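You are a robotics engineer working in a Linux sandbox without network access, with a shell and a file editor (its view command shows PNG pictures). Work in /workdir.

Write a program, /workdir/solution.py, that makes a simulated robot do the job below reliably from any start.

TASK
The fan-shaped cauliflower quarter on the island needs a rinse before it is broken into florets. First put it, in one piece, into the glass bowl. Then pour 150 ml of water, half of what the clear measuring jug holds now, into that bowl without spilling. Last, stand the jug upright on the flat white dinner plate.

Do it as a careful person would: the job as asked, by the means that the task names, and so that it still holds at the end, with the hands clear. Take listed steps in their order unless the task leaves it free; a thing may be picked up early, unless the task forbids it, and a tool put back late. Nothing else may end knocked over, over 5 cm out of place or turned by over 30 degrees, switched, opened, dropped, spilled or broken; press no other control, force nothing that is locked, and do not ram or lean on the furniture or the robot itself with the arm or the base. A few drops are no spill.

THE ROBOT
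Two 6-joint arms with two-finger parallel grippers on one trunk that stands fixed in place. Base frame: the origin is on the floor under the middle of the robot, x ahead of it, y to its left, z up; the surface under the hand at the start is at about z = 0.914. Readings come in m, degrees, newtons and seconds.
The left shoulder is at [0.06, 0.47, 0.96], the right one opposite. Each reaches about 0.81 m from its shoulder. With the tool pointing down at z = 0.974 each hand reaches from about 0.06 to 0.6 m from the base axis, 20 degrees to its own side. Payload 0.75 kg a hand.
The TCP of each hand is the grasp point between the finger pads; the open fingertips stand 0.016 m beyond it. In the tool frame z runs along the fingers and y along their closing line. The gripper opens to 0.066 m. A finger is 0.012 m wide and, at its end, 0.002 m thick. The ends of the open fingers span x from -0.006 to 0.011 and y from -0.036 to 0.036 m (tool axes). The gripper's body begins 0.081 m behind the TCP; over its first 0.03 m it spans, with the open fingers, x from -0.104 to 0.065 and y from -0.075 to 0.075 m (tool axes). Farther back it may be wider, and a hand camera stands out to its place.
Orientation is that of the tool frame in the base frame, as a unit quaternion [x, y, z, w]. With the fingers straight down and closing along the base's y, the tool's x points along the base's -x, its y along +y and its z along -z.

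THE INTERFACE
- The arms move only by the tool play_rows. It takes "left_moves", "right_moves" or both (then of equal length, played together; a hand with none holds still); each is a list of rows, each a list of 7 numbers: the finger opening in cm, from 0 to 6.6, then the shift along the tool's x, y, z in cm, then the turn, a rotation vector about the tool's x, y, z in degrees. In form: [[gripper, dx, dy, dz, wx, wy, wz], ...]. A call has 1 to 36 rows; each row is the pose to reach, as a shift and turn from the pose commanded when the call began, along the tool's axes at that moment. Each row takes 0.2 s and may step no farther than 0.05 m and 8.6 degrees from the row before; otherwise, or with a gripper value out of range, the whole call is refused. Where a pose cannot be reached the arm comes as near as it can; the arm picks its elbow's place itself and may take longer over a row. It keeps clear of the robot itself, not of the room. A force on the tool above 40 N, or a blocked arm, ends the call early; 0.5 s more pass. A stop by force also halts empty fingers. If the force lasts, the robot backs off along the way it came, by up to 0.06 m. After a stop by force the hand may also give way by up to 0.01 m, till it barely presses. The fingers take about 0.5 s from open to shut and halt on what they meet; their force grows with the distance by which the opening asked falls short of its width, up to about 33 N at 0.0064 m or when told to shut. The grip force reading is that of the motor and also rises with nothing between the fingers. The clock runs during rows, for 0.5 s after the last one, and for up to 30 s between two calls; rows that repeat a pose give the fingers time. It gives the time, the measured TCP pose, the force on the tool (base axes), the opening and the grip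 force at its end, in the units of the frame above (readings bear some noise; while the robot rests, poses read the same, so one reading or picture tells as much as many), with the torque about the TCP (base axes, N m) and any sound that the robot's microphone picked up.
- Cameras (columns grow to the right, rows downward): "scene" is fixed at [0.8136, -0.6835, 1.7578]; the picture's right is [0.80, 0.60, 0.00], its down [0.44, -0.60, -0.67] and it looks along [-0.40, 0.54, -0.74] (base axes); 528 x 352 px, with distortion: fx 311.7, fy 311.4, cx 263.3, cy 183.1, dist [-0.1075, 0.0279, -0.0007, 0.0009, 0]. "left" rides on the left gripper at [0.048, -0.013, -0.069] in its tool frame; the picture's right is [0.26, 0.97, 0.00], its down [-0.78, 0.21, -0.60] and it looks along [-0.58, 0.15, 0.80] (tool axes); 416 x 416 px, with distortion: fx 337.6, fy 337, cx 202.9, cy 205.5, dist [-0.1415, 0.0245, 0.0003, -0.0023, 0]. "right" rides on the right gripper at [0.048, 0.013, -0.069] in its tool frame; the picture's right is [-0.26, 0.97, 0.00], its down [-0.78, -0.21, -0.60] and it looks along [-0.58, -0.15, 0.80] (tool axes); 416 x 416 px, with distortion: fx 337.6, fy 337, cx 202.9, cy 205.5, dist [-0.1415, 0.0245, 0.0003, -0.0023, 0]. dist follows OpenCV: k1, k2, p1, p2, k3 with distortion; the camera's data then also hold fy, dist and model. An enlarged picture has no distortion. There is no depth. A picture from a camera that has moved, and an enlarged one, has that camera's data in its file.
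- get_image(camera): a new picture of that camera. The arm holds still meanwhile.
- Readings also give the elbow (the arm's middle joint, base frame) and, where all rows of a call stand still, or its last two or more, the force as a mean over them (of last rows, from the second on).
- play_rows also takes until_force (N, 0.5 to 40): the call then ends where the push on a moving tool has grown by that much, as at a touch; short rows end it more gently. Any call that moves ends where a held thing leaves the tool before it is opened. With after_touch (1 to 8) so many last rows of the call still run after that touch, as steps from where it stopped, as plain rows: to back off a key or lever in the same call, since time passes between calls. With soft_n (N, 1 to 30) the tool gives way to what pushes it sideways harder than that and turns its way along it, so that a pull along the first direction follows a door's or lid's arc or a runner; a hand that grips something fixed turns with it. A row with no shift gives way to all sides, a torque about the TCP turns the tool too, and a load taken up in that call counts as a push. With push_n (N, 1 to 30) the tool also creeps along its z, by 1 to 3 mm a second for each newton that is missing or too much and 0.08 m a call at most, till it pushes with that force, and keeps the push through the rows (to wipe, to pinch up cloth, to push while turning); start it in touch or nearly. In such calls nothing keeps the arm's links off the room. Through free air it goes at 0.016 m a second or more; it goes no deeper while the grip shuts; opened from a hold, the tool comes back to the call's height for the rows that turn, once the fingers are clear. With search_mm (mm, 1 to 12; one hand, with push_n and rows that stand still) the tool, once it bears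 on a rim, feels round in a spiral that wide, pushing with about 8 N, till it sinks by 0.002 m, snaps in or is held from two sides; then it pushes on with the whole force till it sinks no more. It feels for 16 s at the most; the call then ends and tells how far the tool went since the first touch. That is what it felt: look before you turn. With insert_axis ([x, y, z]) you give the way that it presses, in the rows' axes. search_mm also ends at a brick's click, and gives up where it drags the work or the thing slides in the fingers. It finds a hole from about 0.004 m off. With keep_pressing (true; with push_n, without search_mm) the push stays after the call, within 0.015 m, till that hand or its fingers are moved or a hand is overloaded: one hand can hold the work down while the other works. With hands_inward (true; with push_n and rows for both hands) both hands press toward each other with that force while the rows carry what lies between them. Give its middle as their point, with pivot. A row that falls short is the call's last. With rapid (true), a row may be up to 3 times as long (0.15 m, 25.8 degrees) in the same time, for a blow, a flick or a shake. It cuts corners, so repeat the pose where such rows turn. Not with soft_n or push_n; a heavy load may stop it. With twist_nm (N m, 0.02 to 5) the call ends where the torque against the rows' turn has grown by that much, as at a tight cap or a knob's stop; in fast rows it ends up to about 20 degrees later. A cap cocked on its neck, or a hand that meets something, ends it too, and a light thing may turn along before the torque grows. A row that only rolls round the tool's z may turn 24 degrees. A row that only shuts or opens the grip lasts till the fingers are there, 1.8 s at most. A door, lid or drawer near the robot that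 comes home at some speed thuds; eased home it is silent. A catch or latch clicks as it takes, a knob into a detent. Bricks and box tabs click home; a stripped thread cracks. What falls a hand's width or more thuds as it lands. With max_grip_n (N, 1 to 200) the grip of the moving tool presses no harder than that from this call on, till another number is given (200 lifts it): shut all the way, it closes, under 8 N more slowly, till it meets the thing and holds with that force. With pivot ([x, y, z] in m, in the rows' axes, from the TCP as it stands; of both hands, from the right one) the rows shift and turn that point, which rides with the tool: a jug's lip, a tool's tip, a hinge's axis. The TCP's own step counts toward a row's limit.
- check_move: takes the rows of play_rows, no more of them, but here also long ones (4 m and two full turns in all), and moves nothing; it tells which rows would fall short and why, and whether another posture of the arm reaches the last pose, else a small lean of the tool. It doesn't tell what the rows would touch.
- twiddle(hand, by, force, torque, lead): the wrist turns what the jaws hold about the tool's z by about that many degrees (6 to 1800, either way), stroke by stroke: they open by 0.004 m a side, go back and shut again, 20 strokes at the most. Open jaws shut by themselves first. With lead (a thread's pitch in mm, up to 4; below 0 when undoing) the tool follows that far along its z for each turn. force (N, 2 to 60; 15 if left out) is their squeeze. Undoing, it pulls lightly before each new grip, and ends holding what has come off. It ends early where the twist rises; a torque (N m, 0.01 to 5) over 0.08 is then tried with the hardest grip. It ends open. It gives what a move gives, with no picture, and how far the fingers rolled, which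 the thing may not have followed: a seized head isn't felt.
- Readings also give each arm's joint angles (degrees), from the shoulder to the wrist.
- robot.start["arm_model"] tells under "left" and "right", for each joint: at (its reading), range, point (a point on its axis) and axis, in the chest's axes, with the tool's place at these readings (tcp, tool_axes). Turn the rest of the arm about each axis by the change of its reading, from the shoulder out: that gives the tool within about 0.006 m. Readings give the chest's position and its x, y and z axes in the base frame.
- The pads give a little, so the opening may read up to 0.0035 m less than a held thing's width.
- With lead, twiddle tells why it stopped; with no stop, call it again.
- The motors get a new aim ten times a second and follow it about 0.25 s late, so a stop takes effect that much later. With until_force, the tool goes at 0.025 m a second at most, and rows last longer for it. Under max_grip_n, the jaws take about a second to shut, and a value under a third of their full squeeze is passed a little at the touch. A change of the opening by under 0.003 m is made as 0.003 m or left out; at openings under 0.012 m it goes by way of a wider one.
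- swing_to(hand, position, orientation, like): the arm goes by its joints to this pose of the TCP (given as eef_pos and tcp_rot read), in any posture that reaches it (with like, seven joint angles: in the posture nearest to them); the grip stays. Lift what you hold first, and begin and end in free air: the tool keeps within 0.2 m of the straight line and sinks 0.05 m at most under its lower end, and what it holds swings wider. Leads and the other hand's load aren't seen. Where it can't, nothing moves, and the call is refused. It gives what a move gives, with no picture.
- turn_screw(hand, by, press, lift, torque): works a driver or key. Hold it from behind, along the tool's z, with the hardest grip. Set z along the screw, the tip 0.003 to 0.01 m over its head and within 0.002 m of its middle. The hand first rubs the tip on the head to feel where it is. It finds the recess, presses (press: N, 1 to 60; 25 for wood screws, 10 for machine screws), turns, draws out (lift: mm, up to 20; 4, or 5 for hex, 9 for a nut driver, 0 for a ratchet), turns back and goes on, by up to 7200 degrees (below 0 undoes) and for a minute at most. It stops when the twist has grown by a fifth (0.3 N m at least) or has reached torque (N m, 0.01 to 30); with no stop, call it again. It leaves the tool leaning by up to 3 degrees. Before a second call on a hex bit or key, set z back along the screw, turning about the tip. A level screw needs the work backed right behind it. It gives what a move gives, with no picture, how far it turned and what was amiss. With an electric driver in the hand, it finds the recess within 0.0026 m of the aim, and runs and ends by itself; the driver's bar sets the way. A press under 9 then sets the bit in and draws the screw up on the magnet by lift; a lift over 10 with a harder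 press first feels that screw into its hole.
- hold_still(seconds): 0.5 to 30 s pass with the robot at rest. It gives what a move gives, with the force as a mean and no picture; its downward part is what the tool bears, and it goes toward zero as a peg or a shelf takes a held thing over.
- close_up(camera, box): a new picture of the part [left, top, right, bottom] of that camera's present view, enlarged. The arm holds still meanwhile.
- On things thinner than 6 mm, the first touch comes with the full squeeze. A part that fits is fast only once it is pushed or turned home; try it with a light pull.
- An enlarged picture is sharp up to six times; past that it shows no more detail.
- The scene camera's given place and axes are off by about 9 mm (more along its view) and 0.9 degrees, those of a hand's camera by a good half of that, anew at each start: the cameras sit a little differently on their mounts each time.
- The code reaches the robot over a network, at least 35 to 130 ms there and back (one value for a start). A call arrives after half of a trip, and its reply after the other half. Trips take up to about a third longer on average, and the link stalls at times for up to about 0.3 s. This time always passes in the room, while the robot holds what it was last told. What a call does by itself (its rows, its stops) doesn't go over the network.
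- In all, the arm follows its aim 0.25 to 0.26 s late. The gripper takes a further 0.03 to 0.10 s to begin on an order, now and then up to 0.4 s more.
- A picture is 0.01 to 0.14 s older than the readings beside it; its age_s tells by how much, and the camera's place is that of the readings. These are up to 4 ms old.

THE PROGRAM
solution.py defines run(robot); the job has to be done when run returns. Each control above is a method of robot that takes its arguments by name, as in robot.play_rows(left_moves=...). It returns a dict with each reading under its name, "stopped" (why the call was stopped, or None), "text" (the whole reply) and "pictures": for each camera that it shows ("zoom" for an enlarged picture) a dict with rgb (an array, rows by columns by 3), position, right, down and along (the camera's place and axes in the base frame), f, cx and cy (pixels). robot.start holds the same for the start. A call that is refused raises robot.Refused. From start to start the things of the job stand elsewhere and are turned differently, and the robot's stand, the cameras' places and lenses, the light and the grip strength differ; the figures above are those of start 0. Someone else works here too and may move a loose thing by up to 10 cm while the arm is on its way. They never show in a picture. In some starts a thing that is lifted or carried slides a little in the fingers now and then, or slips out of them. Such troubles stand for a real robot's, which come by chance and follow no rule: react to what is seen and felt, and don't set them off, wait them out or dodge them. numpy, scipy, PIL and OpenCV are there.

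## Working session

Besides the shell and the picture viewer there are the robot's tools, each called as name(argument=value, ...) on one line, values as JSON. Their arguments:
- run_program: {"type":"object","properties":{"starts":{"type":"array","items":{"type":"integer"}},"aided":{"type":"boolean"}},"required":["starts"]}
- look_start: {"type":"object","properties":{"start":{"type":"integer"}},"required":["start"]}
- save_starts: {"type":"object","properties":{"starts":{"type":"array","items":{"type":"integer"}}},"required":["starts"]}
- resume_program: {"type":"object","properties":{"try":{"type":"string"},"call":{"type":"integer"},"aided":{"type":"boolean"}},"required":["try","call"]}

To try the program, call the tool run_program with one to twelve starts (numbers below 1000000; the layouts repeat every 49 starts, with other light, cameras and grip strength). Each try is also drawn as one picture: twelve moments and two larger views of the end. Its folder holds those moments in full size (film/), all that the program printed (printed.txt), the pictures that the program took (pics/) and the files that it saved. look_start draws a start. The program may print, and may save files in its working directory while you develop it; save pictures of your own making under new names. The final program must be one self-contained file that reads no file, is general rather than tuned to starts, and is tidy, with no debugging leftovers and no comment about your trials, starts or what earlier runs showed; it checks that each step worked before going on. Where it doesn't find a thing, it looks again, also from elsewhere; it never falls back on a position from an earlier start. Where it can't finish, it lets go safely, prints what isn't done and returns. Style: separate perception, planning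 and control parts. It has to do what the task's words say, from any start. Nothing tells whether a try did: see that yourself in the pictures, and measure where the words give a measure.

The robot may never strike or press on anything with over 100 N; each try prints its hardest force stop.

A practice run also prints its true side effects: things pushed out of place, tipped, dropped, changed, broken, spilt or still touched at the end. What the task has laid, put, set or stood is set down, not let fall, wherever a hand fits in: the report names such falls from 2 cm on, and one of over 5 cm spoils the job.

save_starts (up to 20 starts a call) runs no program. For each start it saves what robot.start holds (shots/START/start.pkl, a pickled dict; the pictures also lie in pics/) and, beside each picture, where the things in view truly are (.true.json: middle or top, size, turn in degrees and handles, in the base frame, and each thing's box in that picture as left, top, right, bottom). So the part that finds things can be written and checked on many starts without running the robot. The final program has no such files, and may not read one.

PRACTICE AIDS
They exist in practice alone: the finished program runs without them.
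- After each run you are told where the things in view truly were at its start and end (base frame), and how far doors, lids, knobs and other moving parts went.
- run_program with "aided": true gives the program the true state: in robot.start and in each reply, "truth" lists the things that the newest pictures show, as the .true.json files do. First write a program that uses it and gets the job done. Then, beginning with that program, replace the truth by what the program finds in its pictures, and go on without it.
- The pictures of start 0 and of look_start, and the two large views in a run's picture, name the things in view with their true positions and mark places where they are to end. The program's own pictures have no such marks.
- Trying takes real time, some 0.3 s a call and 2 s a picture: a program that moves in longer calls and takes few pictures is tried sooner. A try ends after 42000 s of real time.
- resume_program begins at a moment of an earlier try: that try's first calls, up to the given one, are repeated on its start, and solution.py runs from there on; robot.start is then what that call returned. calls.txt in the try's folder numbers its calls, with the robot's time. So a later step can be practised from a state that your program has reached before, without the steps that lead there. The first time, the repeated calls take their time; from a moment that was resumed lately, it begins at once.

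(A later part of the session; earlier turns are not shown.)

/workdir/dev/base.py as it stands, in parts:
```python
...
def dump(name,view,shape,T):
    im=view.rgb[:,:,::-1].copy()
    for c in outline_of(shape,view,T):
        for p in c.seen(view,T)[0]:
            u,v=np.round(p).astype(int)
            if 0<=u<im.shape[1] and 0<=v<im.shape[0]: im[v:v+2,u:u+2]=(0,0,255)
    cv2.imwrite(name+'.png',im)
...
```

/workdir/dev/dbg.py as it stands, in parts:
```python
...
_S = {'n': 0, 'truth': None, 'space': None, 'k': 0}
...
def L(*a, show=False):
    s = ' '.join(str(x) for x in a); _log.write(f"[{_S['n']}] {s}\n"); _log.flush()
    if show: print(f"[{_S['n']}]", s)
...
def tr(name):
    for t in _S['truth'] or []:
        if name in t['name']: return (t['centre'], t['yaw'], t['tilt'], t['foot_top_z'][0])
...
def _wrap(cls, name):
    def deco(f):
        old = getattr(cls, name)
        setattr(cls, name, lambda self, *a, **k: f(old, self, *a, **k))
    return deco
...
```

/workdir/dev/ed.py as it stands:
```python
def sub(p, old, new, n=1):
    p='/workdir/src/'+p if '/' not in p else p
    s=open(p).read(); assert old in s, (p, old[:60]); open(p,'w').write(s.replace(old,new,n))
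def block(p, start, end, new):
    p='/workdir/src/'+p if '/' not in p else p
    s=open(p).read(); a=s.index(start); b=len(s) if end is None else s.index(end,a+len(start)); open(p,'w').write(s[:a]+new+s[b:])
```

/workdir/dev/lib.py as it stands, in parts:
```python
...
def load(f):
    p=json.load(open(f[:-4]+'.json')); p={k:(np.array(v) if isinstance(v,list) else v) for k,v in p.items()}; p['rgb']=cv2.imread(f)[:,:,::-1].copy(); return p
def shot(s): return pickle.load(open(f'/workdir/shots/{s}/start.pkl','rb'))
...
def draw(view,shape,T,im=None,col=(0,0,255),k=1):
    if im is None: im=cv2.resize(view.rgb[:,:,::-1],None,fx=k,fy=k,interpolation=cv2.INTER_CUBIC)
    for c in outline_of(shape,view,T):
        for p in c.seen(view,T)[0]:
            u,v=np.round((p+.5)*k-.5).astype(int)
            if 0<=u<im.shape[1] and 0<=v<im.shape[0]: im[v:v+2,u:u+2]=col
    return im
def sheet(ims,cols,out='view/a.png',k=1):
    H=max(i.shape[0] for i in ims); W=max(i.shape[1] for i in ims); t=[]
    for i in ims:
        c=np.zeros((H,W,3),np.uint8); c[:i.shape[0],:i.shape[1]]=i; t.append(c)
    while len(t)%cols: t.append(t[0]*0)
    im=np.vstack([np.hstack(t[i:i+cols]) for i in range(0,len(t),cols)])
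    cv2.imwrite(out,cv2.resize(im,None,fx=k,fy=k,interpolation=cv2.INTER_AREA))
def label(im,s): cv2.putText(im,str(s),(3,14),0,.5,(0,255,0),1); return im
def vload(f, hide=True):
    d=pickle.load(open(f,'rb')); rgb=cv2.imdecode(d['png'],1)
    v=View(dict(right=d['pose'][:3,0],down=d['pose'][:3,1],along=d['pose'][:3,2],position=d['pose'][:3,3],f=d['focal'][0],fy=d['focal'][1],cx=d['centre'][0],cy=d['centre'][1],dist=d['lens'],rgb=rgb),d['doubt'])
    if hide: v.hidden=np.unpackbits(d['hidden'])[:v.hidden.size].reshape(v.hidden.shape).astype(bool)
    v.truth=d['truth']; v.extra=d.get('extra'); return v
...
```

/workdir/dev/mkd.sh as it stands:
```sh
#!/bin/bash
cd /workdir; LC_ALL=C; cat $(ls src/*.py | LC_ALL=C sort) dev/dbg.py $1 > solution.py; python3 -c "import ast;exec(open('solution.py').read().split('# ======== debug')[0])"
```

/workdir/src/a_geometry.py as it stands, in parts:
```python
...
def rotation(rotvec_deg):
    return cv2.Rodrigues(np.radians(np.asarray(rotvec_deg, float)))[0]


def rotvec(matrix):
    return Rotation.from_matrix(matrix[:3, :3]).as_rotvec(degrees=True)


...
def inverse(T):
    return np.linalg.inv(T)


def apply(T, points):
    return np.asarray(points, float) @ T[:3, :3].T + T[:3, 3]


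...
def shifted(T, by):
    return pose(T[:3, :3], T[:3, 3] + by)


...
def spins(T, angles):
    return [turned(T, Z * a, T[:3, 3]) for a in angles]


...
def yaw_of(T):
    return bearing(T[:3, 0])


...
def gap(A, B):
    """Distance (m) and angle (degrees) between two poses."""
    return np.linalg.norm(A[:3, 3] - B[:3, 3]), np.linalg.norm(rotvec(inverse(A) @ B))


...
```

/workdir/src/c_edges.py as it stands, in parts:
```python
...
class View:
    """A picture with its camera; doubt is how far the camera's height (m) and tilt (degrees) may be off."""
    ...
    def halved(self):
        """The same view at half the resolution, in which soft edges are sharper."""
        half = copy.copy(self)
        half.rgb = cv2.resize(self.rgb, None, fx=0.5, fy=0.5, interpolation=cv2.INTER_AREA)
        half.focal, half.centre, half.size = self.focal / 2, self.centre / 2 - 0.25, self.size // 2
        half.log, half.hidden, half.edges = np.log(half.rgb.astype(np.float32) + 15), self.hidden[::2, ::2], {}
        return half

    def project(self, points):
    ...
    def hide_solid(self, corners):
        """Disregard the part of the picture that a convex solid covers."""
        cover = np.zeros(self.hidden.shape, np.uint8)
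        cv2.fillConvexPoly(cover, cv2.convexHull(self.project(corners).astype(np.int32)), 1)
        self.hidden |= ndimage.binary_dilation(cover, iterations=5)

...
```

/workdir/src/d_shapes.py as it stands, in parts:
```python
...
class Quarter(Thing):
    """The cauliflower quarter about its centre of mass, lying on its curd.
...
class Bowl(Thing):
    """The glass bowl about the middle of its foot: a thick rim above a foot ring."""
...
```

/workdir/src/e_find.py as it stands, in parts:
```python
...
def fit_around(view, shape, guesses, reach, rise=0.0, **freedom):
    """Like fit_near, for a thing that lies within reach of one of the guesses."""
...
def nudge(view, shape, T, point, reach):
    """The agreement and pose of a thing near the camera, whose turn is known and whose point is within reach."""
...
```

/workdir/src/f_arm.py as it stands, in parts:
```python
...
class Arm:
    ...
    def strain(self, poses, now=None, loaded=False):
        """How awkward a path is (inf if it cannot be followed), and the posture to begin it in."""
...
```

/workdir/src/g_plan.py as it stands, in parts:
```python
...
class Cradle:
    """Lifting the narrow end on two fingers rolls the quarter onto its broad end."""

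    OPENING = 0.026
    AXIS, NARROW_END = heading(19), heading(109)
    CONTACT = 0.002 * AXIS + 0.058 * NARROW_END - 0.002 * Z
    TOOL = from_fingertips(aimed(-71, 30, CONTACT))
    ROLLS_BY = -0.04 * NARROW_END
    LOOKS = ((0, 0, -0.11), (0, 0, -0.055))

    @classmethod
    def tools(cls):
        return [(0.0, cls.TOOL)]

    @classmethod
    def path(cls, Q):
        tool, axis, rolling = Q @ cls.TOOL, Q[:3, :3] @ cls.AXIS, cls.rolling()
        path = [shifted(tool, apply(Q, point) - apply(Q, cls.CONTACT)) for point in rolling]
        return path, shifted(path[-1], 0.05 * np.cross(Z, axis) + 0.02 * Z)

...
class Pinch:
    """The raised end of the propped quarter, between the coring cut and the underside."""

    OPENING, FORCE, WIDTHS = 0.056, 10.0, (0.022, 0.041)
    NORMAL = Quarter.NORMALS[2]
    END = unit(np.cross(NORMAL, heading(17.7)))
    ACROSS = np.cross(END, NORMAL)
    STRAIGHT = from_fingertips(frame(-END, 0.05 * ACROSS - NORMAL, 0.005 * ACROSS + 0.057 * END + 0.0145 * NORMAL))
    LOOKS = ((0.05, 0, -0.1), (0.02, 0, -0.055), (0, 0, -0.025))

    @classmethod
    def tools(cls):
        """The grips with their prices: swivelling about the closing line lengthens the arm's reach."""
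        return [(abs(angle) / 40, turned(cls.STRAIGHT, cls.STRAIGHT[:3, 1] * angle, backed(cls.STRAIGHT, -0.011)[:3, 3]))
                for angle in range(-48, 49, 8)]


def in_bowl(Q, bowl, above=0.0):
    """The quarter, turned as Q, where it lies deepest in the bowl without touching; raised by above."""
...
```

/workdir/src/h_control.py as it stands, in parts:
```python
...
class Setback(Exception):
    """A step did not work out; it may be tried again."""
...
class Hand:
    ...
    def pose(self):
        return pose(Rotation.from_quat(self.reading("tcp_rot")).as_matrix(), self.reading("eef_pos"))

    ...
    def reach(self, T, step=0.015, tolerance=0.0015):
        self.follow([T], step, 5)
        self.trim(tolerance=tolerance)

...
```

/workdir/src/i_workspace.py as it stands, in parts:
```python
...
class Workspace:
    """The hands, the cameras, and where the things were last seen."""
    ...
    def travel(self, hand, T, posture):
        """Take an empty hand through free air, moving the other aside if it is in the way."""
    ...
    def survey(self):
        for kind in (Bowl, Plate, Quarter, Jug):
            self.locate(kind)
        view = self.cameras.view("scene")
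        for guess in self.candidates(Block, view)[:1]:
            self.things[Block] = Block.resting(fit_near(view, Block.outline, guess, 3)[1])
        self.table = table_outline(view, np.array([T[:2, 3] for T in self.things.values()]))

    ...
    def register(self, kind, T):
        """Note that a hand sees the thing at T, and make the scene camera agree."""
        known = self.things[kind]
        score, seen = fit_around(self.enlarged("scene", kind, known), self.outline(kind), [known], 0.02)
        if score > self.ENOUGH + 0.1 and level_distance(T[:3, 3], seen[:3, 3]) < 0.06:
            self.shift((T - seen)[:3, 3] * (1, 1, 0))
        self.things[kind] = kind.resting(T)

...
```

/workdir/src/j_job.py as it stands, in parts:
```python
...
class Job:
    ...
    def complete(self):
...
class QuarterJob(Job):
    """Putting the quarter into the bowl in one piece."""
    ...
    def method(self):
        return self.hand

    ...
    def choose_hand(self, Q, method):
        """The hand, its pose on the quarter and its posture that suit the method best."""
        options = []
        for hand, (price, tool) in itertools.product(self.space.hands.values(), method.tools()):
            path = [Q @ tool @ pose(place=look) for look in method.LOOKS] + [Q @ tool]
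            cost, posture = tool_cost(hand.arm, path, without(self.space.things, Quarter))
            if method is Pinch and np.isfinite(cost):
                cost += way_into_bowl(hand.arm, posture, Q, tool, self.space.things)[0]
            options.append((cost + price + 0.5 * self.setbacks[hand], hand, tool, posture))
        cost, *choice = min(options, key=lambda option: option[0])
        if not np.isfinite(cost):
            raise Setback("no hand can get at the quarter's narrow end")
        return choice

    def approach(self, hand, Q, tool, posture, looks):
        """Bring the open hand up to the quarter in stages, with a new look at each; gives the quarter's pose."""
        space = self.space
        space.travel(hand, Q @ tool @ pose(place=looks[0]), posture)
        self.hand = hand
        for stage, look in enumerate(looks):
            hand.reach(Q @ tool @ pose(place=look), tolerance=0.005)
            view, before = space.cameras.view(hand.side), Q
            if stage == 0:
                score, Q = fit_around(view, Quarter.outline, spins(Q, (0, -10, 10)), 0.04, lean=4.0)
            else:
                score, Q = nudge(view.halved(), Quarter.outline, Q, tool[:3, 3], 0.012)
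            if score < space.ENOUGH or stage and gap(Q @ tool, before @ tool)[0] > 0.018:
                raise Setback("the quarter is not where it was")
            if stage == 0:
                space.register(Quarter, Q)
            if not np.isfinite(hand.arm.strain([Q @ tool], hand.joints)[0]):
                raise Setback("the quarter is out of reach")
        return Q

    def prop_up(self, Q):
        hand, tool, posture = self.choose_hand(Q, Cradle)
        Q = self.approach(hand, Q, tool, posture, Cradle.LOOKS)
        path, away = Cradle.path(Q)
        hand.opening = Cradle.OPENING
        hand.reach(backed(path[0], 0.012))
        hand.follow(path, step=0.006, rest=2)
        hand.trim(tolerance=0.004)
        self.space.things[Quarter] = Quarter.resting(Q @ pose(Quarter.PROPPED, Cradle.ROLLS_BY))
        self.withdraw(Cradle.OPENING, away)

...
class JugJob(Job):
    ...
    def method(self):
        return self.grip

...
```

```bash
cd /workdir; cat > /tmp/e.py <<'EOF'
exec(open('dev/ed.py').read())
sub('g_plan.py',"    LOOKS = ((0, 0, -0.11), (0, 0, -0.055))","    LOOKS = (pose(rotation(Y * 10), (0, 0, -0.145)), pose(place=(0, 0, -0.095)), pose(place=(0, 0, -0.055)))")
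sub('g_plan.py',"    LOOKS = ((0.05, 0, -0.1), (0.02, 0, -0.055), (0, 0, -0.025))","    LOOKS = (pose(rotation(Y * 8), (0.06, 0, -0.115)), pose(place=(0.025, 0, -0.06)), pose(place=(0, 0, -0.025)))")
sub('j_job.py',"path = [Q @ tool @ pose(place=look) for look in method.LOOKS] + [Q @ tool]","path = [Q @ tool @ look for look in method.LOOKS] + [Q @ tool]")
block('j_job.py',"    def approach(self, hand, Q, tool, posture, looks):","    def prop_up(",'''    def sight(self, Q, tool, look, far):
        """Look at the quarter from near the tool's pose on it, until it shows where it is expected."""
        space, hand = self.space, self.hand
        for _ in range(3):
            if not np.isfinite(hand.arm.strain([Q @ tool @ look, Q @ tool], hand.joints)[0]):
                raise Setback("the quarter is out of reach")
            hand.reach(Q @ tool @ look, tolerance=0.005)
            view, expected = space.cameras.view(hand.side).halved(), Q
            if far:
                score, Q = fit_around(view, Quarter.outline, spins(Q, (0, -4, 4)), 0.055, lean=1.0, spin=2.0)
            else:
                score, Q = nudge(view, Quarter.outline, Q, tool[:3, 3], 0.014)
            if score < space.ENOUGH + 0.12 * far:
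                break
            if gap(Q @ tool, expected @ tool)[0] < (0.025 if far else 0.01):
                return Q
        raise Setback("the quarter is not where it was")

    def approach(self, hand, Q, tool, posture, looks):
        """Bring the open hand up to the quarter in stages, with a new look at each; gives the quarter's pose."""
        self.space.travel(hand, Q @ tool @ looks[0], posture)
        self.hand = hand
        Q = self.sight(Q, tool, looks[0], True)
        self.space.register(Quarter, Q)
        for look in looks[1:]:
            Q = self.sight(Q, tool, look, False)
        return Q

''')
EOF
python3 /tmp/e.py; cat > /tmp/t.py <<'EOF'
exec(open('dev/lib.py').read())
s=shot(0); v=View(s['pictures']['left']); tool0=pose(Rotation.from_quat(s['left_tcp_rot']).as_matrix(),s['left_eef_pos']); on=inverse(tool0)@v.pose
for name,tools,looks in (('cradle',[Cradle.TOOL],Cradle.LOOKS),('pinch',[Pinch.tools()[i][1] for i in (1,3,6,9,11)],Pinch.LOOKS)):
  for t in tools:
    for l in looks:
        v.pose=t@l@on; p=v.project(Quarter.POINTS); print(name,round(gap(t,Pinch.STRAIGHT)[1]),p.min(0).round(),p.max(0).round(),end=' | ')
    print()
EOF
python3 /tmp/t.py; cat dev/x3.py
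```

```text
cradle 80 [115.  63.] [245. 180.] | cradle 80 [108.  25.] [269. 162.] | cradle 80 [91. 36.] [281. 189.] | 
pinch 40 [140.  14.] [265. 208.] | pinch 40 [ 142. -107.] [325. 181.] | pinch 40 [ 138. -246.] [383. 176.] | 
pinch 24 [141.  35.] [254. 209.] | pinch 24 [143. -67.] [304. 182.] | pinch 24 [ 139. -147.] [357. 177.] | 
pinch 0 [142.  72.] [242. 214.] | pinch 0 [144.  -9.] [283. 186.] | pinch 0 [141. -63.] [323. 183.] | 
pinch 24 [142. 108.] [234. 240.] | pinch 24 [146.  40.] [269. 215.] | pinch 24 [144.  -3.] [301. 220.] | 
pinch 40 [135. 126.] [231. 267.] | pinch 40 [139.  66.] [264. 247.] | pinch 40 [136.  33.] [294. 257.] | 
def run(robot):
    _S['truth'] = robot.start.get('truth')
    try:
        space = Workspace(robot); space.survey(); job = JugJob(space); job.TRIES = 8; print(job.complete())
    except Exception: L(_tb.format_exc()); L(_tb.format_exc().strip().split('\n')[-1][:150], show=True)
```

```bash
cd /workdir; cat > dev/x7.py <<'EOF'
_own = open('own.pkl', 'wb')
def own(self, held):
    v = self.space.cameras.view(self.hand.side)
    _pk.dump(dict(tag=v.tag, held=held, tool=self.hand.pose, things=dict((k.__name__, T) for k, T in self.space.things.items()), truth=_S['truth']), _own); _own.flush()
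@_wrap(QuarterJob, 'lower')
def _(old, self, held, above):
    sp, hand = self.space, self.hand
    own(self, held); sp.cameras.view('scene', sp.things[Bowl][:3, 3] + Z * .08, .17); L('truth', tr('quarter'), tr('bowl'))
    Q = hand.pose @ inverse(held)
    for _ in range(2):
        t, b = tr('quarter'), tr('bowl')
        Q = hand.pose @ inverse(held)
        hand.reach(shifted(hand.pose, (in_bowl(Q, sp.things[Bowl], above + .012) - Q)[:3, 3]), 0.008)
    if above < .01: own(self, held); sp.cameras.view('scene', sp.things[Bowl][:3, 3] + Z * .08, .17); L('truth', tr('quarter'), tr('bowl')); hand.reach(shifted(hand.goal, -Z * .01), 0.006)
Workspace.watch = lambda *a, **k: None
def run(robot):
    _S['truth'] = robot.start.get('truth')
    try:
        space = Workspace(robot); space.survey(); job = QuarterJob(space); job.TRIES = 6; print(job.complete())
    except Exception: L(_tb.format_exc()); L(_tb.format_exc().strip().split('\n')[-1][:150], show=True)
EOF
dev/mkd.sh dev/x7.py
```

```text
(no output)
```

run_program(starts=[14,25,32,20,24,5,9,36], aided=true)

```text
start 14: the program ran to its end; ended at 132 s after 82 calls; force stops 0; side effects: none; picture: runs/035_start14/film.png
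truly, at the start (base frame, m): cored cauliflower quarter middle [0.606, 0.331, 0.976], turned -90.0 degrees; glass bowl middle [0.652, 0.155, 0.961], turned 0.0 degrees; measuring jug middle [0.474, -0.071, 0.986], turned -87.0 degrees; dinner plate middle [0.51, -0.32, 0.926], turned -90.0 degrees; cauliflower floret middle [0.58, 0.381, 0.968], turned -90.0 degrees; cauliflower floret middle [0.565, 0.356, 0.947], turned -90.0 degrees; cauliflower floret middle [0.569, 0.316, 0.943], turned -90.0 degrees; cauliflower floret middle [0.587, 0.297, 0.954], turned -90.0 degrees; cauliflower floret middle [0.635, 0.313, 0.968], turned -90.0 degrees
truly, at the end (base frame, m): cored cauliflower quarter middle [0.671, 0.14, 0.97], turned -105.0 degrees; glass bowl middle [0.652, 0.155, 0.961], turned 0.0 degrees; measuring jug middle [0.474, -0.071, 0.986], turned -87.0 degrees; dinner plate middle [0.51, -0.32, 0.926], turned -90.0 degrees
True

start 25: the program ran to its end; ended at 140 s after 88 calls; force stops 0; side effects: none; picture: runs/035_start25/film.png
truly, at the start (base frame, m): cored cauliflower quarter middle [0.606, 0.381, 0.976], turned -90.0 degrees; glass bowl middle [0.574, 0.203, 0.961], turned -90.0 degrees; measuring jug middle [0.442, -0.009, 0.986], turned 90.0 degrees; dinner plate middle [0.51, -0.27, 0.926], turned -90.0 degrees; cauliflower leaf middle [0.569, 0.335, 0.943], turned -90.0 degrees; cauliflower floret middle [0.587, 0.347, 0.954], turned -90.0 degrees; cauliflower floret middle [0.569, 0.366, 0.943], turned -90.0 degrees; cauliflower floret middle [0.565, 0.406, 0.947], turned -90.0 degrees; cauliflower floret middle [0.58, 0.431, 0.968], turned -90.0 degrees
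truly, at the end (base frame, m): cored cauliflower quarter middle [0.581, 0.212, 0.971], turned -70.0 degrees; glass bowl middle [0.574, 0.203, 0.961], turned -90.0 degrees; measuring jug middle [0.442, -0.009, 0.986], turned 90.0 degrees; dinner plate middle [0.51, -0.27, 0.926], turned -90.0 degrees; cauliflower floret middle [0.547, 0.227, 1.014], turned -70.0 degrees; cauliflower floret middle [0.528, 0.212, 0.989], turned -70.0 degrees; cauliflower floret middle [0.556, 0.248, 0.981], turned -70.0 degrees; cauliflower floret middle [0.537, 0.192, 0.954], turned -70.0 degrees; cauliflower leaf middle [0.543, 0.175, 0.93], turned -70.0 degrees; cauliflower floret middle [0.571, 0.239, 0.946], turned -70.0 degrees; cauliflower floret middle [0.561, 0.189, 0.939], turned -70.0 degrees; cauliflower floret middle [0.6, 0.224, 0.944], turned -70.0 degrees
True

start 32: the program ran to its end; ended at 115 s after 78 calls; force stops 0; side effects: none; picture: runs/035_start32/film.png
truly, at the start (base frame, m): cored cauliflower quarter middle [0.606, 0.381, 0.976], turned -90.0 degrees; glass bowl middle [0.559, 0.215, 0.961], turned -90.0 degrees; measuring jug middle [0.453, 0.009, 0.986], turned 19.0 degrees; dinner plate middle [0.48, -0.266, 0.926], turned 5.0 degrees; cauliflower floret middle [0.58, 0.431, 0.968], turned -90.0 degrees; cauliflower floret middle [0.565, 0.406, 0.947], turned -90.0 degrees; cauliflower floret middle [0.569, 0.366, 0.943], turned -90.0 degrees; cauliflower leaf middle [0.569, 0.335, 0.943], turned -90.0 degrees; cauliflower floret middle [0.587, 0.347, 0.954], turned -90.0 degrees; cauliflower floret middle [0.61, 0.416, 0.947], turned -90.0 degrees; cauliflower floret middle [0.625, 0.379, 0.942], turned -90.0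 degrees; cauliflower floret middle [0.635, 0.363, 0.968], turned -90.0 degrees
truly, at the end (base frame, m): cored cauliflower quarter middle [0.572, 0.206, 0.969], turned -106.0 degrees; glass bowl middle [0.559, 0.215, 0.961], turned -90.0 degrees; measuring jug middle [0.453, 0.009, 0.986], turned 19.0 degrees; dinner plate middle [0.48, -0.266, 0.926], turned 5.0 degrees; cauliflower floret middle [0.527, 0.227, 0.996], turned -106.0 degrees; cauliflower floret middle [0.556, 0.234, 1.016], turned -106.0 degrees; cauliflower floret middle [0.565, 0.25, 0.981], turned -106.0 degrees; cauliflower floret middle [0.521, 0.206, 0.961], turned -106.0 degrees; cauliflower floret middle [0.568, 0.235, 0.944], turned -106.0 degrees; cauliflower floret middle [0.539, 0.193, 0.943], turned -106.0 degrees; cauliflower floret middle [0.588, 0.211, 0.938], turned -106.0 degrees
True

start 20: the program ran to its end; ended at 112 s after 79 calls; force stops 0; side effects: none; picture: runs/035_start20/film.png
truly, at the start (base frame, m): cored cauliflower quarter middle [0.606, 0.231, 0.976], turned -90.0 degrees; glass bowl middle [0.467, 0.042, 0.961], turned -88.0 degrees; measuring jug middle [0.527, -0.178, 0.986], turned 99.0 degrees; dinner plate middle [0.51, -0.42, 0.926], turned -90.0 degrees; cauliflower floret middle [0.58, 0.281, 0.968], turned -90.0 degrees; cauliflower floret middle [0.565, 0.256, 0.947], turned -90.0 degrees; cauliflower floret middle [0.61, 0.266, 0.947], turned -90.0 degrees; cauliflower floret middle [0.569, 0.216, 0.943], turned -90.0 degrees; cauliflower floret middle [0.587, 0.197, 0.954], turned -90.0 degrees
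truly, at the end (base frame, m): cored cauliflower quarter middle [0.484, 0.024, 0.974], turned -95.0 degrees; glass bowl middle [0.467, 0.042, 0.961], turned -88.0 degrees; measuring jug middle [0.527, -0.178, 0.986], turned 99.0 degrees; dinner plate middle [0.51, -0.42, 0.926], turned -90.0 degrees
True

start 24: the program ran to its end; ended at 141 s after 80 calls; force stops 0; side effects: none; picture: runs/035_start24/film.png
truly, at the start (base frame, m): cored cauliflower quarter middle [0.606, 0.431, 0.976], turned -90.0 degrees; glass bowl middle [0.645, 0.253, 0.961], turned -178.0 degrees; measuring jug middle [0.54, 0.022, 0.986], turned -151.0 degrees; dinner plate middle [0.51, -0.22, 0.926], turned -90.0 degrees
truly, at the end (base frame, m): cored cauliflower quarter middle [0.659, 0.25, 0.97], turned -87.0 degrees; glass bowl middle [0.645, 0.253, 0.961], turned -177.0 degrees; measuring jug middle [0.54, 0.022, 0.986], turned -151.0 degrees; dinner plate middle [0.51, -0.22, 0.926], turned -90.0 degrees
True

start 5: the program ran to its end; ended at 100 s after 77 calls; force stops 0; side effects: none; picture: runs/035_start5/film.png
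truly, at the start (base frame, m): cored cauliflower quarter middle [0.456, 0.281, 0.976], turned -90.0 degrees; glass bowl middle [0.434, 0.086, 0.961], turned 96.0 degrees; measuring jug middle [0.356, -0.109, 0.986], turned 2.0 degrees; dinner plate middle [0.36, -0.37, 0.926], turned -90.0 degrees; cauliflower floret middle [0.43, 0.331, 0.968], turned -90.0 degrees; cauliflower floret middle [0.415, 0.306, 0.947], turned -90.0 degrees; cauliflower floret middle [0.46, 0.316, 0.947], turned -90.0 degrees; cauliflower floret middle [0.419, 0.266, 0.943], turned -90.0 degrees; cauliflower floret middle [0.437, 0.247, 0.954], turned -90.0 degrees; cauliflower floret middle [0.475, 0.279, 0.942], turned -90.0 degrees; cauliflower floret middle [0.485, 0.263, 0.968], turned -90.0 degrees
truly, at the end (base frame, m): cored cauliflower quarter middle [0.445, 0.077, 0.975], turned -89.0 degrees; glass bowl middle [0.434, 0.086, 0.961], turned 96.0 degrees; measuring jug middle [0.356, -0.109, 0.986], turned 2.0 degrees; dinner plate middle [0.36, -0.37, 0.926], turned -90.0 degrees; cauliflower floret middle [0.418, 0.11, 1.012], turned -89.0 degrees; cauliflower floret middle [0.437, 0.122, 0.979], turned -89.0 degrees; cauliflower floret middle [0.396, 0.101, 0.986], turned -89.0 degrees; cauliflower floret middle [0.449, 0.103, 0.946], turned -89.0 degrees; cauliflower floret middle [0.398, 0.076, 0.954], turned -89.0 degrees
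True

start 9: the program ran to its end; ended at 136 s after 79 calls; force stops 0; side effects: none; picture: runs/035_start9/film.png
truly, at the start (base frame, m): cored cauliflower quarter middle [0.556, 0.331, 0.976], turned -90.0 degrees; glass bowl middle [0.464, 0.129, 0.961], turned 102.0 degrees; measuring jug middle [0.504, -0.098, 0.986], turned -172.0 degrees; dinner plate middle [0.424, -0.335, 0.926], turned 93.0 degrees; cauliflower floret middle [0.53, 0.381, 0.968], turned -90.0 degrees; cauliflower floret middle [0.515, 0.356, 0.947], turned -90.0 degrees; cauliflower floret middle [0.519, 0.316, 0.943], turned -90.0 degrees; cauliflower floret middle [0.56, 0.366, 0.947], turned -90.0 degrees; cauliflower floret middle [0.537, 0.297, 0.954], turned -90.0 degrees; cauliflower floret middle [0.575, 0.329, 0.942], turned -90.0 degrees; cauliflower floret middle [0.585, 0.313, 0.968], turned -90.0 degrees
truly, at the end (base frame, m): cored cauliflower quarter middle [0.481, 0.114, 0.97], turned -108.0 degrees; glass bowl middle [0.464, 0.129, 0.961], turned 102.0 degrees; measuring jug middle [0.504, -0.098, 0.986], turned -172.0 degrees; dinner plate middle [0.424, -0.335, 0.926], turned 93.0 degrees; cauliflower floret middle [0.466, 0.143, 1.016], turned -108.0 degrees; cauliflower floret middle [0.437, 0.137, 0.996], turned -108.0 degrees; cauliflower floret middle [0.476, 0.157, 0.981], turned -108.0 degrees; cauliflower floret middle [0.43, 0.115, 0.961], turned -108.0 degrees; cauliflower floret middle [0.479, 0.142, 0.944], turned -108.0 degrees
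True

start 36: the program ran to its end; ended at 98 s after 74 calls; force stops 0; side effects: none; picture: runs/035_start36/film.png
truly, at the start (base frame, m): cored cauliflower quarter middle [0.506, 0.431, 0.976], turned -90.0 degrees; glass bowl middle [0.459, 0.265, 0.961], turned -90.0 degrees; measuring jug middle [0.349, 0.018, 0.986], turned -106.0 degrees; dinner plate middle [0.365, -0.322, 0.926], turned 89.0 degrees; cauliflower floret middle [0.487, 0.397, 0.954], turned -90.0 degrees; cauliflower floret middle [0.469, 0.416, 0.943], turned -90.0 degrees; cauliflower floret middle [0.535, 0.413, 0.968], turned -90.0 degrees; cauliflower floret middle [0.465, 0.456, 0.947], turned -90.0 degrees; cauliflower floret middle [0.48, 0.481, 0.968], turned -90.0 degrees
truly, at the end (base frame, m): cored cauliflower quarter middle [0.476, 0.251, 0.969], turned -109.0 degrees; glass bowl middle [0.459, 0.265, 0.961], turned -90.0 degrees; measuring jug middle [0.349, 0.018, 0.986], turned -106.0 degrees; dinner plate middle [0.365, -0.322, 0.926], turned 89.0 degrees; cauliflower floret middle [0.46, 0.279, 1.016], turned -109.0 degrees; cauliflower floret middle [0.432, 0.275, 0.995], turned -109.0 degrees; cauliflower floret middle [0.425, 0.255, 0.96], turned -109.0 degrees; cauliflower floret middle [0.472, 0.295, 0.981], turned -109.0 degrees; cauliflower leaf middle [0.419, 0.237, 0.936], turned -109.0 degrees; cauliflower floret middle [0.442, 0.241, 0.941], turned -109.0 degrees; cauliflower floret middle [0.475, 0.281, 0.944], turned -109.0 degrees; cauliflower floret middle [0.493, 0.255, 0.939], turned -109.0 degrees
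True
```

```bash
cd /workdir; for r in runs/035_*; do echo "== $r"; grep -E 'fit [0-9]+[lr] Quarter|SETB' $r/log.txt | awk '{printf "%s:%s ", $3,$5; for(i=1;i<=NF;i++) if($i=="d") printf "%s%s%s  ", $(i+1),$(i+2),$(i+3)} END{print ""}'; grep -E 'truth|pinch ok|move_into_bowl ok' $r/log.txt | sed 's/, /,/g' | cut -c1-150; done
cat > dev/t_own.py <<'EOF'
exec(open('dev/lib.py').read())
import os
def owns():
    for run in sorted(glob.glob('runs/03[5-9]_*')):
        if not os.path.exists(run+'/own.pkl'): continue
        f=open(run+'/own.pkl','rb')
        while 1:
            try: d=pickle.load(f)
            except EOFError: break
            d['run']=run[5:]; d['view']=vload(f"{run}/v{d['tag']}.pkl"); yield d
if __name__=='__main__':
    ims=[]
    for d in owns():
        v=d['view']; im=draw(v,Bowl.outline,d['things']['Bowl']); draw(v,Quarter.outline,d['tool']@inverse(d['held']),im,(255,0,0)); ims.append(label(im,d['run']+' '+d['tag']))
    sheet(ims,6,k=.7)
EOF
python3 dev/t_own.py
```

```text
== runs/035_start14
015l:0.85 [4,6,-6]  018l:0.81 [0,2,3]  020l:0.76 [-1,3,2]  036l:0.66 [18,-9,-4]  039l:0.48 [0,3,3]  041l:0.35 [0,1,-1]  
[45] pinch ok t=56 w=0.0304 g=9.2 err=[2,1,0] F=9 q=[12.0,11.0,100.0,34.0,15.0,0.0]  ([0.628,0.278,0.967],-98.0,53,0.92)
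[58] truth ([0.666,0.142,1.096],-95.0,56,1.048) ([0.652,0.155,0.961],0.0,0,0.914)
[68] truth ([0.665,0.137,1.017],-97.0,57,0.969) ([0.652,0.155,0.961],0.0,0,0.914)
[72] truth ([0.665,0.138,0.994],-97.0,57,0.945) ([0.652,0.155,0.961],0.0,0,0.914)
[80] move_into_bowl ok t=131   ([0.671,0.14,0.97],-105.0,63,0.919)
== runs/035_start20
015l:0.82 [36,-7,17]  017l:0.83 [-2,-2,1]  020l:0.77 [-7,8,-1]  023l:0.82 [3,-3,-1]  025l:0.76 [-3,2,-2]  039l:0.75 [-16,-13,9]  042l:0.66 [-1,1,1]  044l:0.49 [-2,0,2]  
[48] pinch ok t=56 w=0.0309 g=8.8 err=[0,-1,-3] F=4 q=[16.0,24.0,71.0,28.0,50.0,25.0]  ([0.628,0.178,0.967],-95.0,53,0.92)
[60] truth ([0.49,0.025,1.09],-94.0,54,1.044) ([0.467,0.042,0.961],-88.0,0,0.914)
[67] truth ([0.487,0.024,1.011],-96.0,54,0.965) ([0.467,0.042,0.961],-88.0,0,0.914)
[72] truth ([0.486,0.024,0.987],-97.0,54,0.941) ([0.467,0.042,0.961],-88.0,0,0.914)
[77] move_into_bowl ok t=112   ([0.484,0.024,0.974],-95.0,52,0.928)
== runs/035_start24
015l:0.83 [-2,-17,4]  018l:0.74 [3,5,2]  020l:0.81 [1,1,-1]  035l:0.74 [6,-1,1]  038l:0.65 [2,4,-2]  040l:0.48 [-1,2,0]  
[44] pinch ok t=54 w=0.0306 g=8.5 err=[0,-1,0] F=3 q=[-7.0,23.0,74.0,38.0,65.0,-10.0]  ([0.628,0.378,0.967],-98.0,54,0.92)
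[59] truth ([0.648,0.245,1.095],-77.0,56,1.046) ([0.645,0.253,0.961],-178.0,0,0.914)
[67] truth ([0.646,0.243,1.018],-80.0,57,0.969) ([0.645,0.253,0.961],-178.0,0,0.914)
[72] truth ([0.647,0.242,0.997],-80.0,57,0.948) ([0.645,0.253,0.961],-177.0,0,0.914)
[78] move_into_bowl ok t=141   ([0.659,0.25,0.97],-87.0,64,0.918)
== runs/035_start25
017l:0.85 [-12,28,-12]  019l:0.85 [1,0,-1]  022l:0.72 [-6,3,3]  024l:0.82 [3,-2,-2]  026l:0.77 [-2,3,2]  042l:0.77 [6,-13,-12]  045l:0.65 [-3,-4,4]  048l:0.49 [-2,-2,2]  
[55] pinch ok t=68 w=0.0313 g=8.7 err=[0,-1,3] F=6 q=[-1.0,26.0,66.0,32.0,71.0,0.0]  ([0.626,0.328,0.966],-101.0,55,0.919)
[69] truth ([0.576,0.219,1.086],-81.0,61,1.036) ([0.574,0.203,0.961],-90.0,0,0.914)
[76] truth ([0.577,0.218,1.011],-80.0,61,0.961) ([0.574,0.203,0.961],-90.0,0,0.914)
[80] truth ([0.576,0.218,0.986],-80.0,61,0.936) ([0.574,0.203,0.961],-90.0,0,0.914)
[86] move_into_bowl ok t=140   ([0.581,0.212,0.971],-70.0,57,0.923)
== runs/035_start32
015l:0.77 [-13,-18,20]  017l:0.84 [-1,1,0]  020l:0.70 [-3,6,1]  022l:0.77 [2,3,-3]  036l:0.74 [-8,0,2]  039l:0.63 [2,-1,1]  041l:0.41 [-1,0,2]  
[48] pinch ok t=57 w=0.0313 g=8.1 err=[-1,1,-2] F=3 q=[-2.0,26.0,67.0,36.0,72.0,6.0]  ([0.628,0.328,0.967],-96.0,54,0.92)
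[59] truth ([0.562,0.208,1.097],-94.0,55,1.049) ([0.559,0.215,0.961],-90.0,0,0.914)
[64] truth ([0.56,0.209,1.017],-95.0,55,0.969) ([0.559,0.215,0.961],-90.0,0,0.914)
[68] truth ([0.558,0.208,0.992],-95.0,55,0.944) ([0.559,0.215,0.961],-90.0,0,0.914)
[76] move_into_bowl ok t=115   ([0.572,0.206,0.969],-106.0,64,0.918)
== runs/035_start36
017l:0.86 [-6,19,-14]  020l:0.73 [-2,-1,3]  022l:0.81 [0,1,2]  035l:0.76 [7,-12,-14]  038l:0.72 [1,-2,5]  040l:0.60 [-1,-1,3]  
[44] pinch ok t=56 w=0.0314 g=7.0 err=[0,-1,-1] F=4 q=[-8.0,12.0,87.0,33.0,78.0,-6.0]  ([0.527,0.378,0.967],-97.0,53,0.92)
[55] truth ([0.461,0.253,1.103],-102.0,55,1.056) ([0.459,0.265,0.961],-90.0,0,0.914)
[61] truth ([0.464,0.256,1.023],-102.0,55,0.975) ([0.459,0.265,0.961],-90.0,0,0.914)
[66] truth ([0.463,0.254,1.0],-102.0,54,0.953) ([0.459,0.265,0.961],-90.0,0,0.914)
[72] move_into_bowl ok t=98   ([0.476,0.251,0.969],-109.0,64,0.918)
== runs/035_start5
015l:0.85 [-3,-11,4]  018l:0.73 [-1,5,2]  020l:0.79 [2,1,-1]  034l:0.75 [3,0,0]  037l:0.70 [1,1,0]  039l:0.58 [-1,1,1]  
[46] pinch ok t=56 w=0.0311 g=7.5 err=[-1,2,1] F=10 q=[13.0,3.0,99.0,33.0,63.0,8.0]  ([0.477,0.228,0.967],-97.0,53,0.92)
[54] truth ([0.451,0.067,1.094],-92.0,54,1.046) ([0.434,0.086,0.961],96.0,0,0.914)
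[63] truth ([0.449,0.068,1.015],-94.0,56,0.967) ([0.434,0.086,0.961],96.0,0,0.914)
[70] truth ([0.449,0.072,0.992],-95.0,56,0.943) ([0.434,0.086,0.961],96.0,0,0.914)
[75] move_into_bowl ok t=100   ([0.445,0.077,0.975],-89.0,49,0.928)
== runs/035_start9
015l:0.82 [-8,-40,5]  017l:0.85 [2,-1,-1]  020l:0.71 [1,5,3]  022l:0.81 [1,4,-1]  038l:0.78 [-5,12,-5]  041l:0.72 [2,1,1]  043l:0.61 [1,1,1]  
[47] pinch ok t=57 w=0.0312 g=8.8 err=[2,0,0] F=3 q=[5.0,23.0,71.0,33.0,76.0,6.0]  ([0.579,0.278,0.967],-96.0,53,0.92)
[61] truth ([0.462,0.109,1.102],-99.0,53,1.055) ([0.464,0.129,0.961],102.0,0,0.914)
[67] truth ([0.464,0.11,1.022],-99.0,54,0.975) ([0.464,0.129,0.961],102.0,0,0.914)
[71] truth ([0.464,0.111,0.998],-99.0,54,0.951) ([0.464,0.129,0.961],102.0,0,0.914)
[77] move_into_bowl ok t=135   ([0.481,0.114,0.97],-108.0,63,0.919)
```

View /workdir/view/a.png

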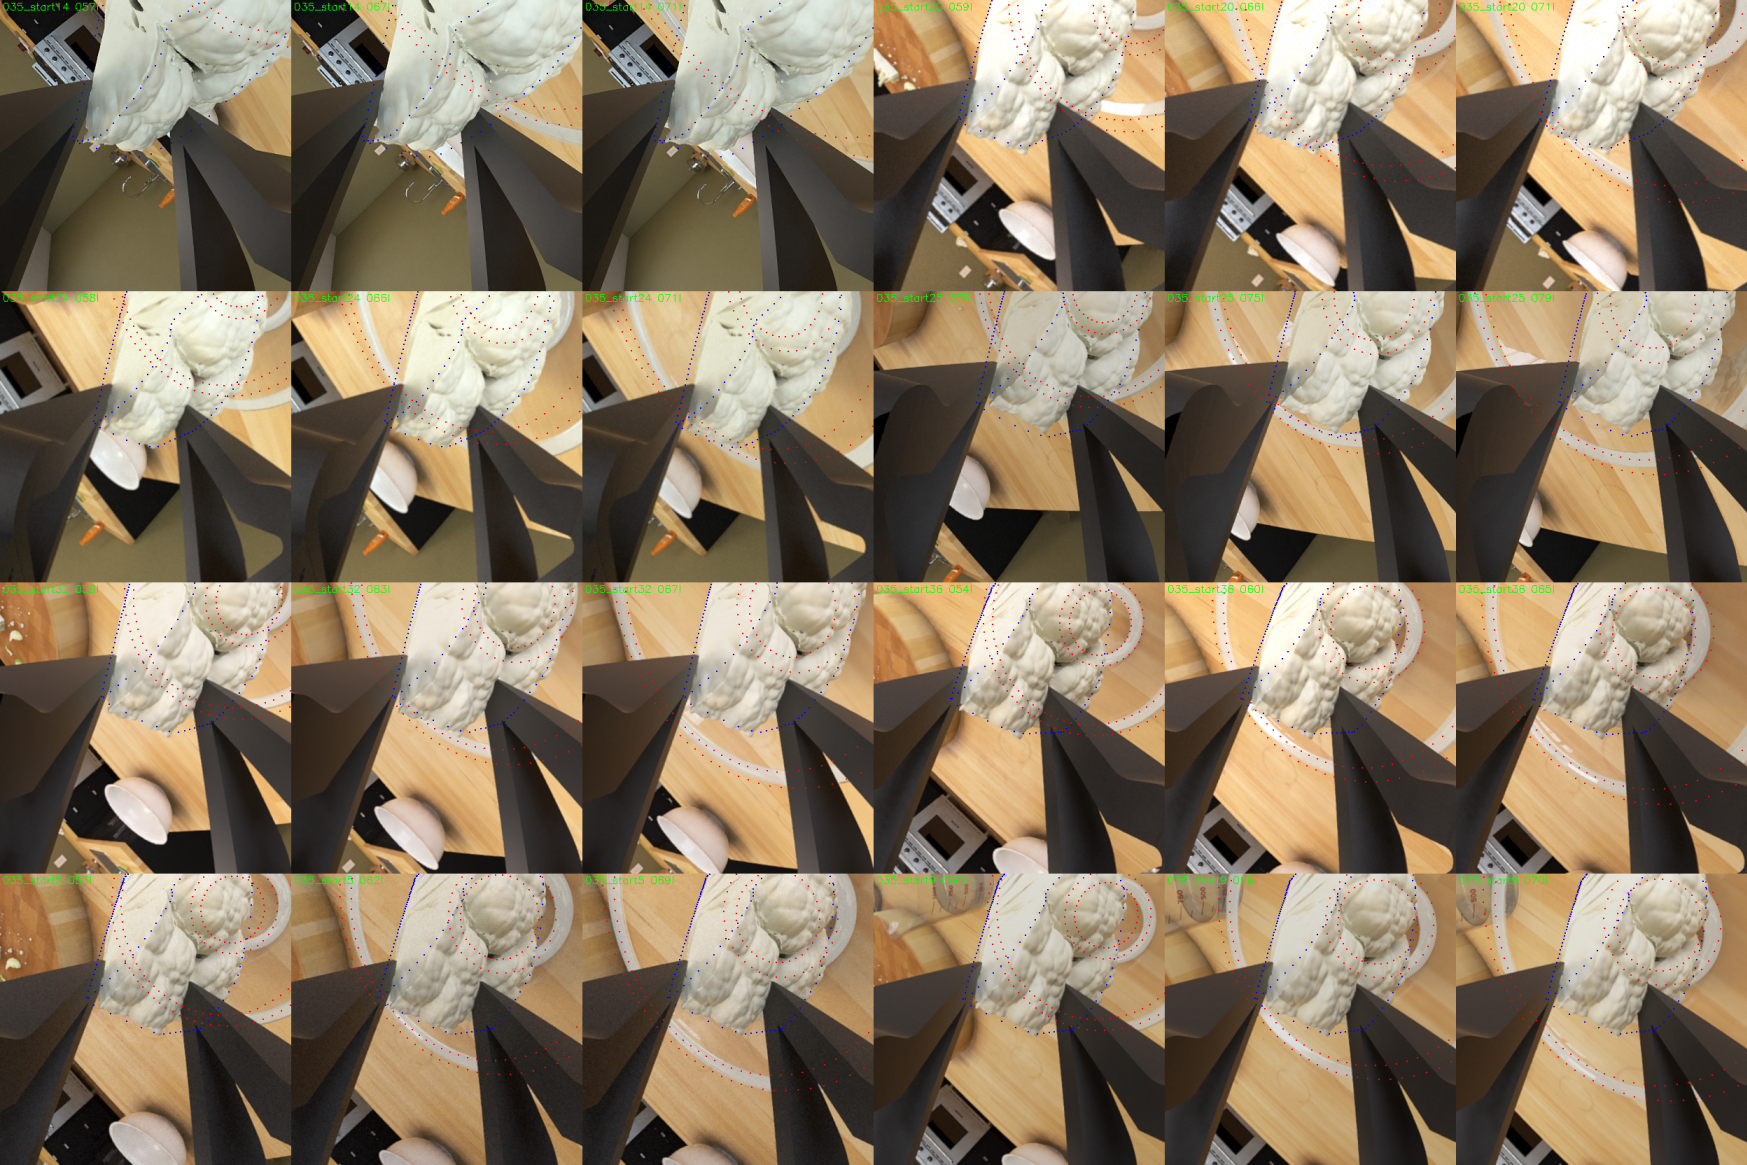

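```bash
cd /workdir; cat > /tmp/t.py <<'EOF'
exec(open('dev/t_own.py').read().split("if __name__")[0])
def T_(tr,name): return next(t for t in tr if name in t['name'])
rows=[]
for d in owns():
    v=d['view']; Q=d['tool']@inverse(d['held']); B=d['things']['Bowl']; tq,tb=T_(d['truth'],'quarter'),T_(d['truth'],'bowl')
    def err(B):
        q=inverse(B)@Q
        return np.r_[apply(q,(.009,-.008,.024))[:2]-(np.array(tq['centre'])-tb['centre'])[:2], apply(q,Quarter.POINTS)[:,2].min()-(tq['foot_top_z'][0]-.914)]*1000
    v.hide_solid(apply(Q,Quarter.POINTS)); out=[err(B)]
    h=v.halved()
    s,U=nudge(h,Bowl.outline,B,Z*.09,.02); U=pose(U[:3,:3]@rotation(-Z*yaw_of(U)),U[:3,3]); out.append(err(U))
    s2,U2=fit_around(h,Bowl.outline,[B],.025,rise=.005,spin=.01); out.append(err(U2))
    print(d['run'],d['tag'],out[0].round(),f'{s:.2f}',out[1].round(),f'{s2:.2f}',out[2].round()); rows.append(out)
R=np.array(rows)
for k in range(3): print(k,'mean',R[k::3].mean(0).round(1).tolist(),'sd',R[k::3].std(0).round(1).tolist())
EOF
python3 /tmp/t.py
```

```text
035_start14 057l [-9. 15. -4.] 0.01 [-11.   9.  -9.] 0.03 [-33.   9.  -4.]
035_start14 067l [-7. 15. -3.] 0.17 [ 1. -2. -2.] 0.16 [11.  2. -5.]
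035_start14 071l [-6. 14. -3.] 0.10 [ 0. -4.  1.] 0.10 [-25.  48.   4.]
035_start20 059l [-18.   1.   0.] 0.16 [-7.  7.  8.] 0.24 [ 10.  -0. -13.]
035_start20 066l [-15.   2.   0.] 0.25 [  5.   5. -11.] 0.26 [  9.   6. -14.]
035_start20 071l [-14.   3.   1.] 0.30 [ 7.  3. -9.] 0.34 [ 6. -1. -7.]
035_start24 058l [-1. 16. -6.] 0.28 [ 3. -4. -1.] 0.28 [ 2. -1. -2.]
035_start24 066l [ 1. 17. -5.] 0.33 [ 6. -2.  1.] 0.33 [ 7. -1.  3.]
035_start24 071l [ 2. 18. -5.] 0.36 [ 8.  2. -1.] 0.35 [ 6.  2. -2.]
035_start25 068l [  2. -10.   5.] 0.24 [-5. -7.  6.] 0.22 [  9.   7. -13.]
035_start25 075l [  1. -10.   5.] 0.31 [-3. -7.  7.] 0.30 [ -4. -10.  14.]
035_start25 079l [  1. -10.   6.] 0.36 [-3. -6.  8.] 0.35 [-7. -2.  5.]
035_start32 058l [ 0.  3. -5.] 0.15 [ 6.  6. -4.] 0.15 [ 22.  12. -28.]
035_start32 063l [ 3.  3. -4.] 0.31 [ 9.  4. -5.] 0.32 [10.  3. -5.]
035_start32 067l [ 3.  2. -3.] 0.34 [12.  2. -6.] 0.34 [14. -5. -1.]
035_start36 054l [  4.  -7. -10.] 0.40 [  5.  -3. -10.] 0.39 [ 2. -2. -8.]
035_start36 060l [  3.  -8. -11.] 0.50 [-1. -5. -5.] 0.49 [ 1. -3. -7.]
035_start36 065l [  3.  -7. -11.] 0.45 [ 0. -3. -6.] 0.45 [ 1. -3. -7.]
035_start5 053l [-10.   8.  -3.] 0.31 [ 3. -3.  0.] 0.30 [  3. -13.   7.]
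035_start5 062l [-9.  7. -2.] 0.47 [ 3.  1. -4.] 0.46 [ 8. -5. -1.]
035_start5 069l [-9.  7. -0.] 0.44 [ 2. -3. -1.] 0.42 [ 4. -2. -1.]
035_start9 060l [  8.   2. -11.] 0.36 [ 6. -3. -9.] 0.37 [ 4. -2. -8.]
035_start9 066l [  7.   1. -11.] 0.49 [ 1. -5. -6.] 0.48 [ 1. -4. -6.]
035_start9 070l [  7.   0. -10.] 0.43 [ 3. -3. -5.] 0.44 [ 0. -4. -6.]
0 mean [[-3.0, 3.5, -4.3], [-0.1, 0.2, -2.2], [2.5, 1.1, -8.6]] sd [[8.1, 8.6, 5.1], [6.4, 5.8, 6.6], [14.8, 7.5, 9.6]]
1 mean [[-2.0, 3.3, -3.6], [2.8, -1.3, -3.1], [5.4, -1.6, -2.7]] sd [[7.0, 9.0, 5.0], [3.9, 4.1, 4.9], [5.0, 4.9, 7.9]]
2 mean [[-1.6, 3.4, -3.3], [3.7, -1.6, -2.3], [-0.0, 4.1, -1.9]] sd [[6.6, 9.1, 5.1], [4.6, 3.3, 5.1], [10.9, 16.9, 4.5]]
```

```bash
cd /workdir; cat > /tmp/t.py <<'EOF'
exec(open('dev/t_own.py').read().split("if __name__")[0])
def T_(tr,name): return next(t for t in tr if name in t['name'])
for d in list(owns())[1::3]:
    v=d['view'].halved(); Q=d['tool']@inverse(d['held']); p=d['held'][:3,3]
    s,U=nudge(v,Quarter.outline,Q,p,.014)
    out=[f"{s:.2f}",((U-Q)[:3,3]*1000).round(),rotvec(U@inverse(Q)).round()]
    for g in (shifted(Q,.01*d['tool'][:3,2]),shifted(Q,-.01*d['tool'][:3,2]),shifted(Q,.008*d['tool'][:3,0])):
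        s,W=nudge(v,Quarter.outline,g,p,.014); out+=['|',f'{s:.2f}',((W-Q)[:3,3]*1000).round()]
    print(d['run'],*out)
EOF
python3 /tmp/t.py; cat dev/t_routes.py
```

```text
035_start14 0.24 [-3.  2. -2.] [-0.  1.  0.] | 0.24 [7. 5. 2.] | 0.25 [-1.  3.  1.] | 0.25 [-4.  1. -4.]
035_start20 0.35 [ 7. -0. -2.] [-2. -0. -1.] | 0.35 [-2.  2.  2.] | 0.35 [-2.  2.  2.] | 0.35 [-2.  2.  2.]
035_start24 0.36 [-3.  2. -1.] [-0.  1.  1.] | 0.35 [-3.  2. -1.] | 0.35 [-4.  1.  0.] | 0.35 [-5.  1.  0.]
035_start25 0.36 [-1.  5. -0.] [-1. -0. -1.] | 0.33 [ 2.  6. -2.] | 0.37 [-1.  5.  0.] | 0.36 [-1.  5.  0.]
035_start32 0.33 [-7. -1.  2.] [-1. -0. -0.] | 0.28 [ 8. -5. -8.] | 0.32 [-2.  3.  6.] | 0.32 [-7. -1.  2.]
035_start36 0.46 [ 3. -0. -1.] [0. 1. 1.] | 0.48 [  7.  -6. -10.] | 0.44 [5. 3. 3.] | 0.46 [ 3. -0. -1.]
035_start5 0.45 [-1.  1. -0.] [-0. -0.  0.] | 0.45 [-1.  1.  0.] | 0.45 [-1.  1.  0.] | 0.44 [-1.  0. -0.]
035_start9 0.48 [-1.  1. -1.] [0. 1. 0.] | 0.46 [ 2. -4. -7.] | 0.47 [-1.  1. -0.] | 0.49 [-1.  1. -1.]
exec(open('dev/lib.py').read())
import time
st=shot(0); arms=[Arm(h,st) for h in('left','right')]; grips=list(Grip.every(arms)); rng=np.random.default_rng(int(sys.argv[1]))
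for s in range(49):
    t=truth(s); q=t['quarter']['centre']; j=t['jug']
    W={Bowl:standing(t['bowl']['centre']),Plate:standing(t['plate']['centre']),Block:standing((q[0]+.291,q[1]-.53)),Jug:standing(np.array(j['centre'])-.012*heading(j['yaw']),j['yaw'])}
    tab=np.float32([(q[0]-.235,q[1]+.12),(q[0]-.235,-1),(1.2,-1),(1.2,q[1]+.12)])
    if sys.argv[1]!='0':
        for _ in range(99):
            k=[Bowl,Plate,Jug][rng.integers(3)]; V=dict(W); V[k]=turned(shifted(W[k],heading(rng.uniform(0,360))*rng.uniform(.05,.1)),Z*rng.uniform(-30,30),W[k][:3,3])
            if clearance(placed_balls([V[Jug]],Jug.BALLS),without(V,Jug))>.01 and V[k][0,3]>q[0]-.235+.06 and level_distance(V[Plate][:3,3],V[Block][:3,3])>.34: W=V; break
    t0=time.time(); R=JugRoutes(grips,[g.price for g in grips],W,tab,W[Jug],np.array(shot(s)['pictures']['scene']['position'])); C=R.chain(True)
    o=[f"{c.grip.arm.side[0]}{'' if c.grip.carries else 'rim'}{'' if c.side is None else 'P'}{yaw_of(c.path[-1]):.0f}{'^' if c.path[1][2,3]>TABLE+.1 else ''}" +(f"({c.grip.arm.solve([J@c.grip.tool for J in c.path+([] if c.side is None else pouring(c.grip.arm,W[Bowl],c.side,R.TILTS))])[2].min()*1000:.0f})" if c.grip.carries else '') for c in C] if C else ['NONE']
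    if sys.argv[1]=='0' or not C or time.time()-t0>4: print(s,f'{R.before[0]:.1f}',*o,f'{time.time()-t0:.0f}s',end=' | ',flush=True)
```

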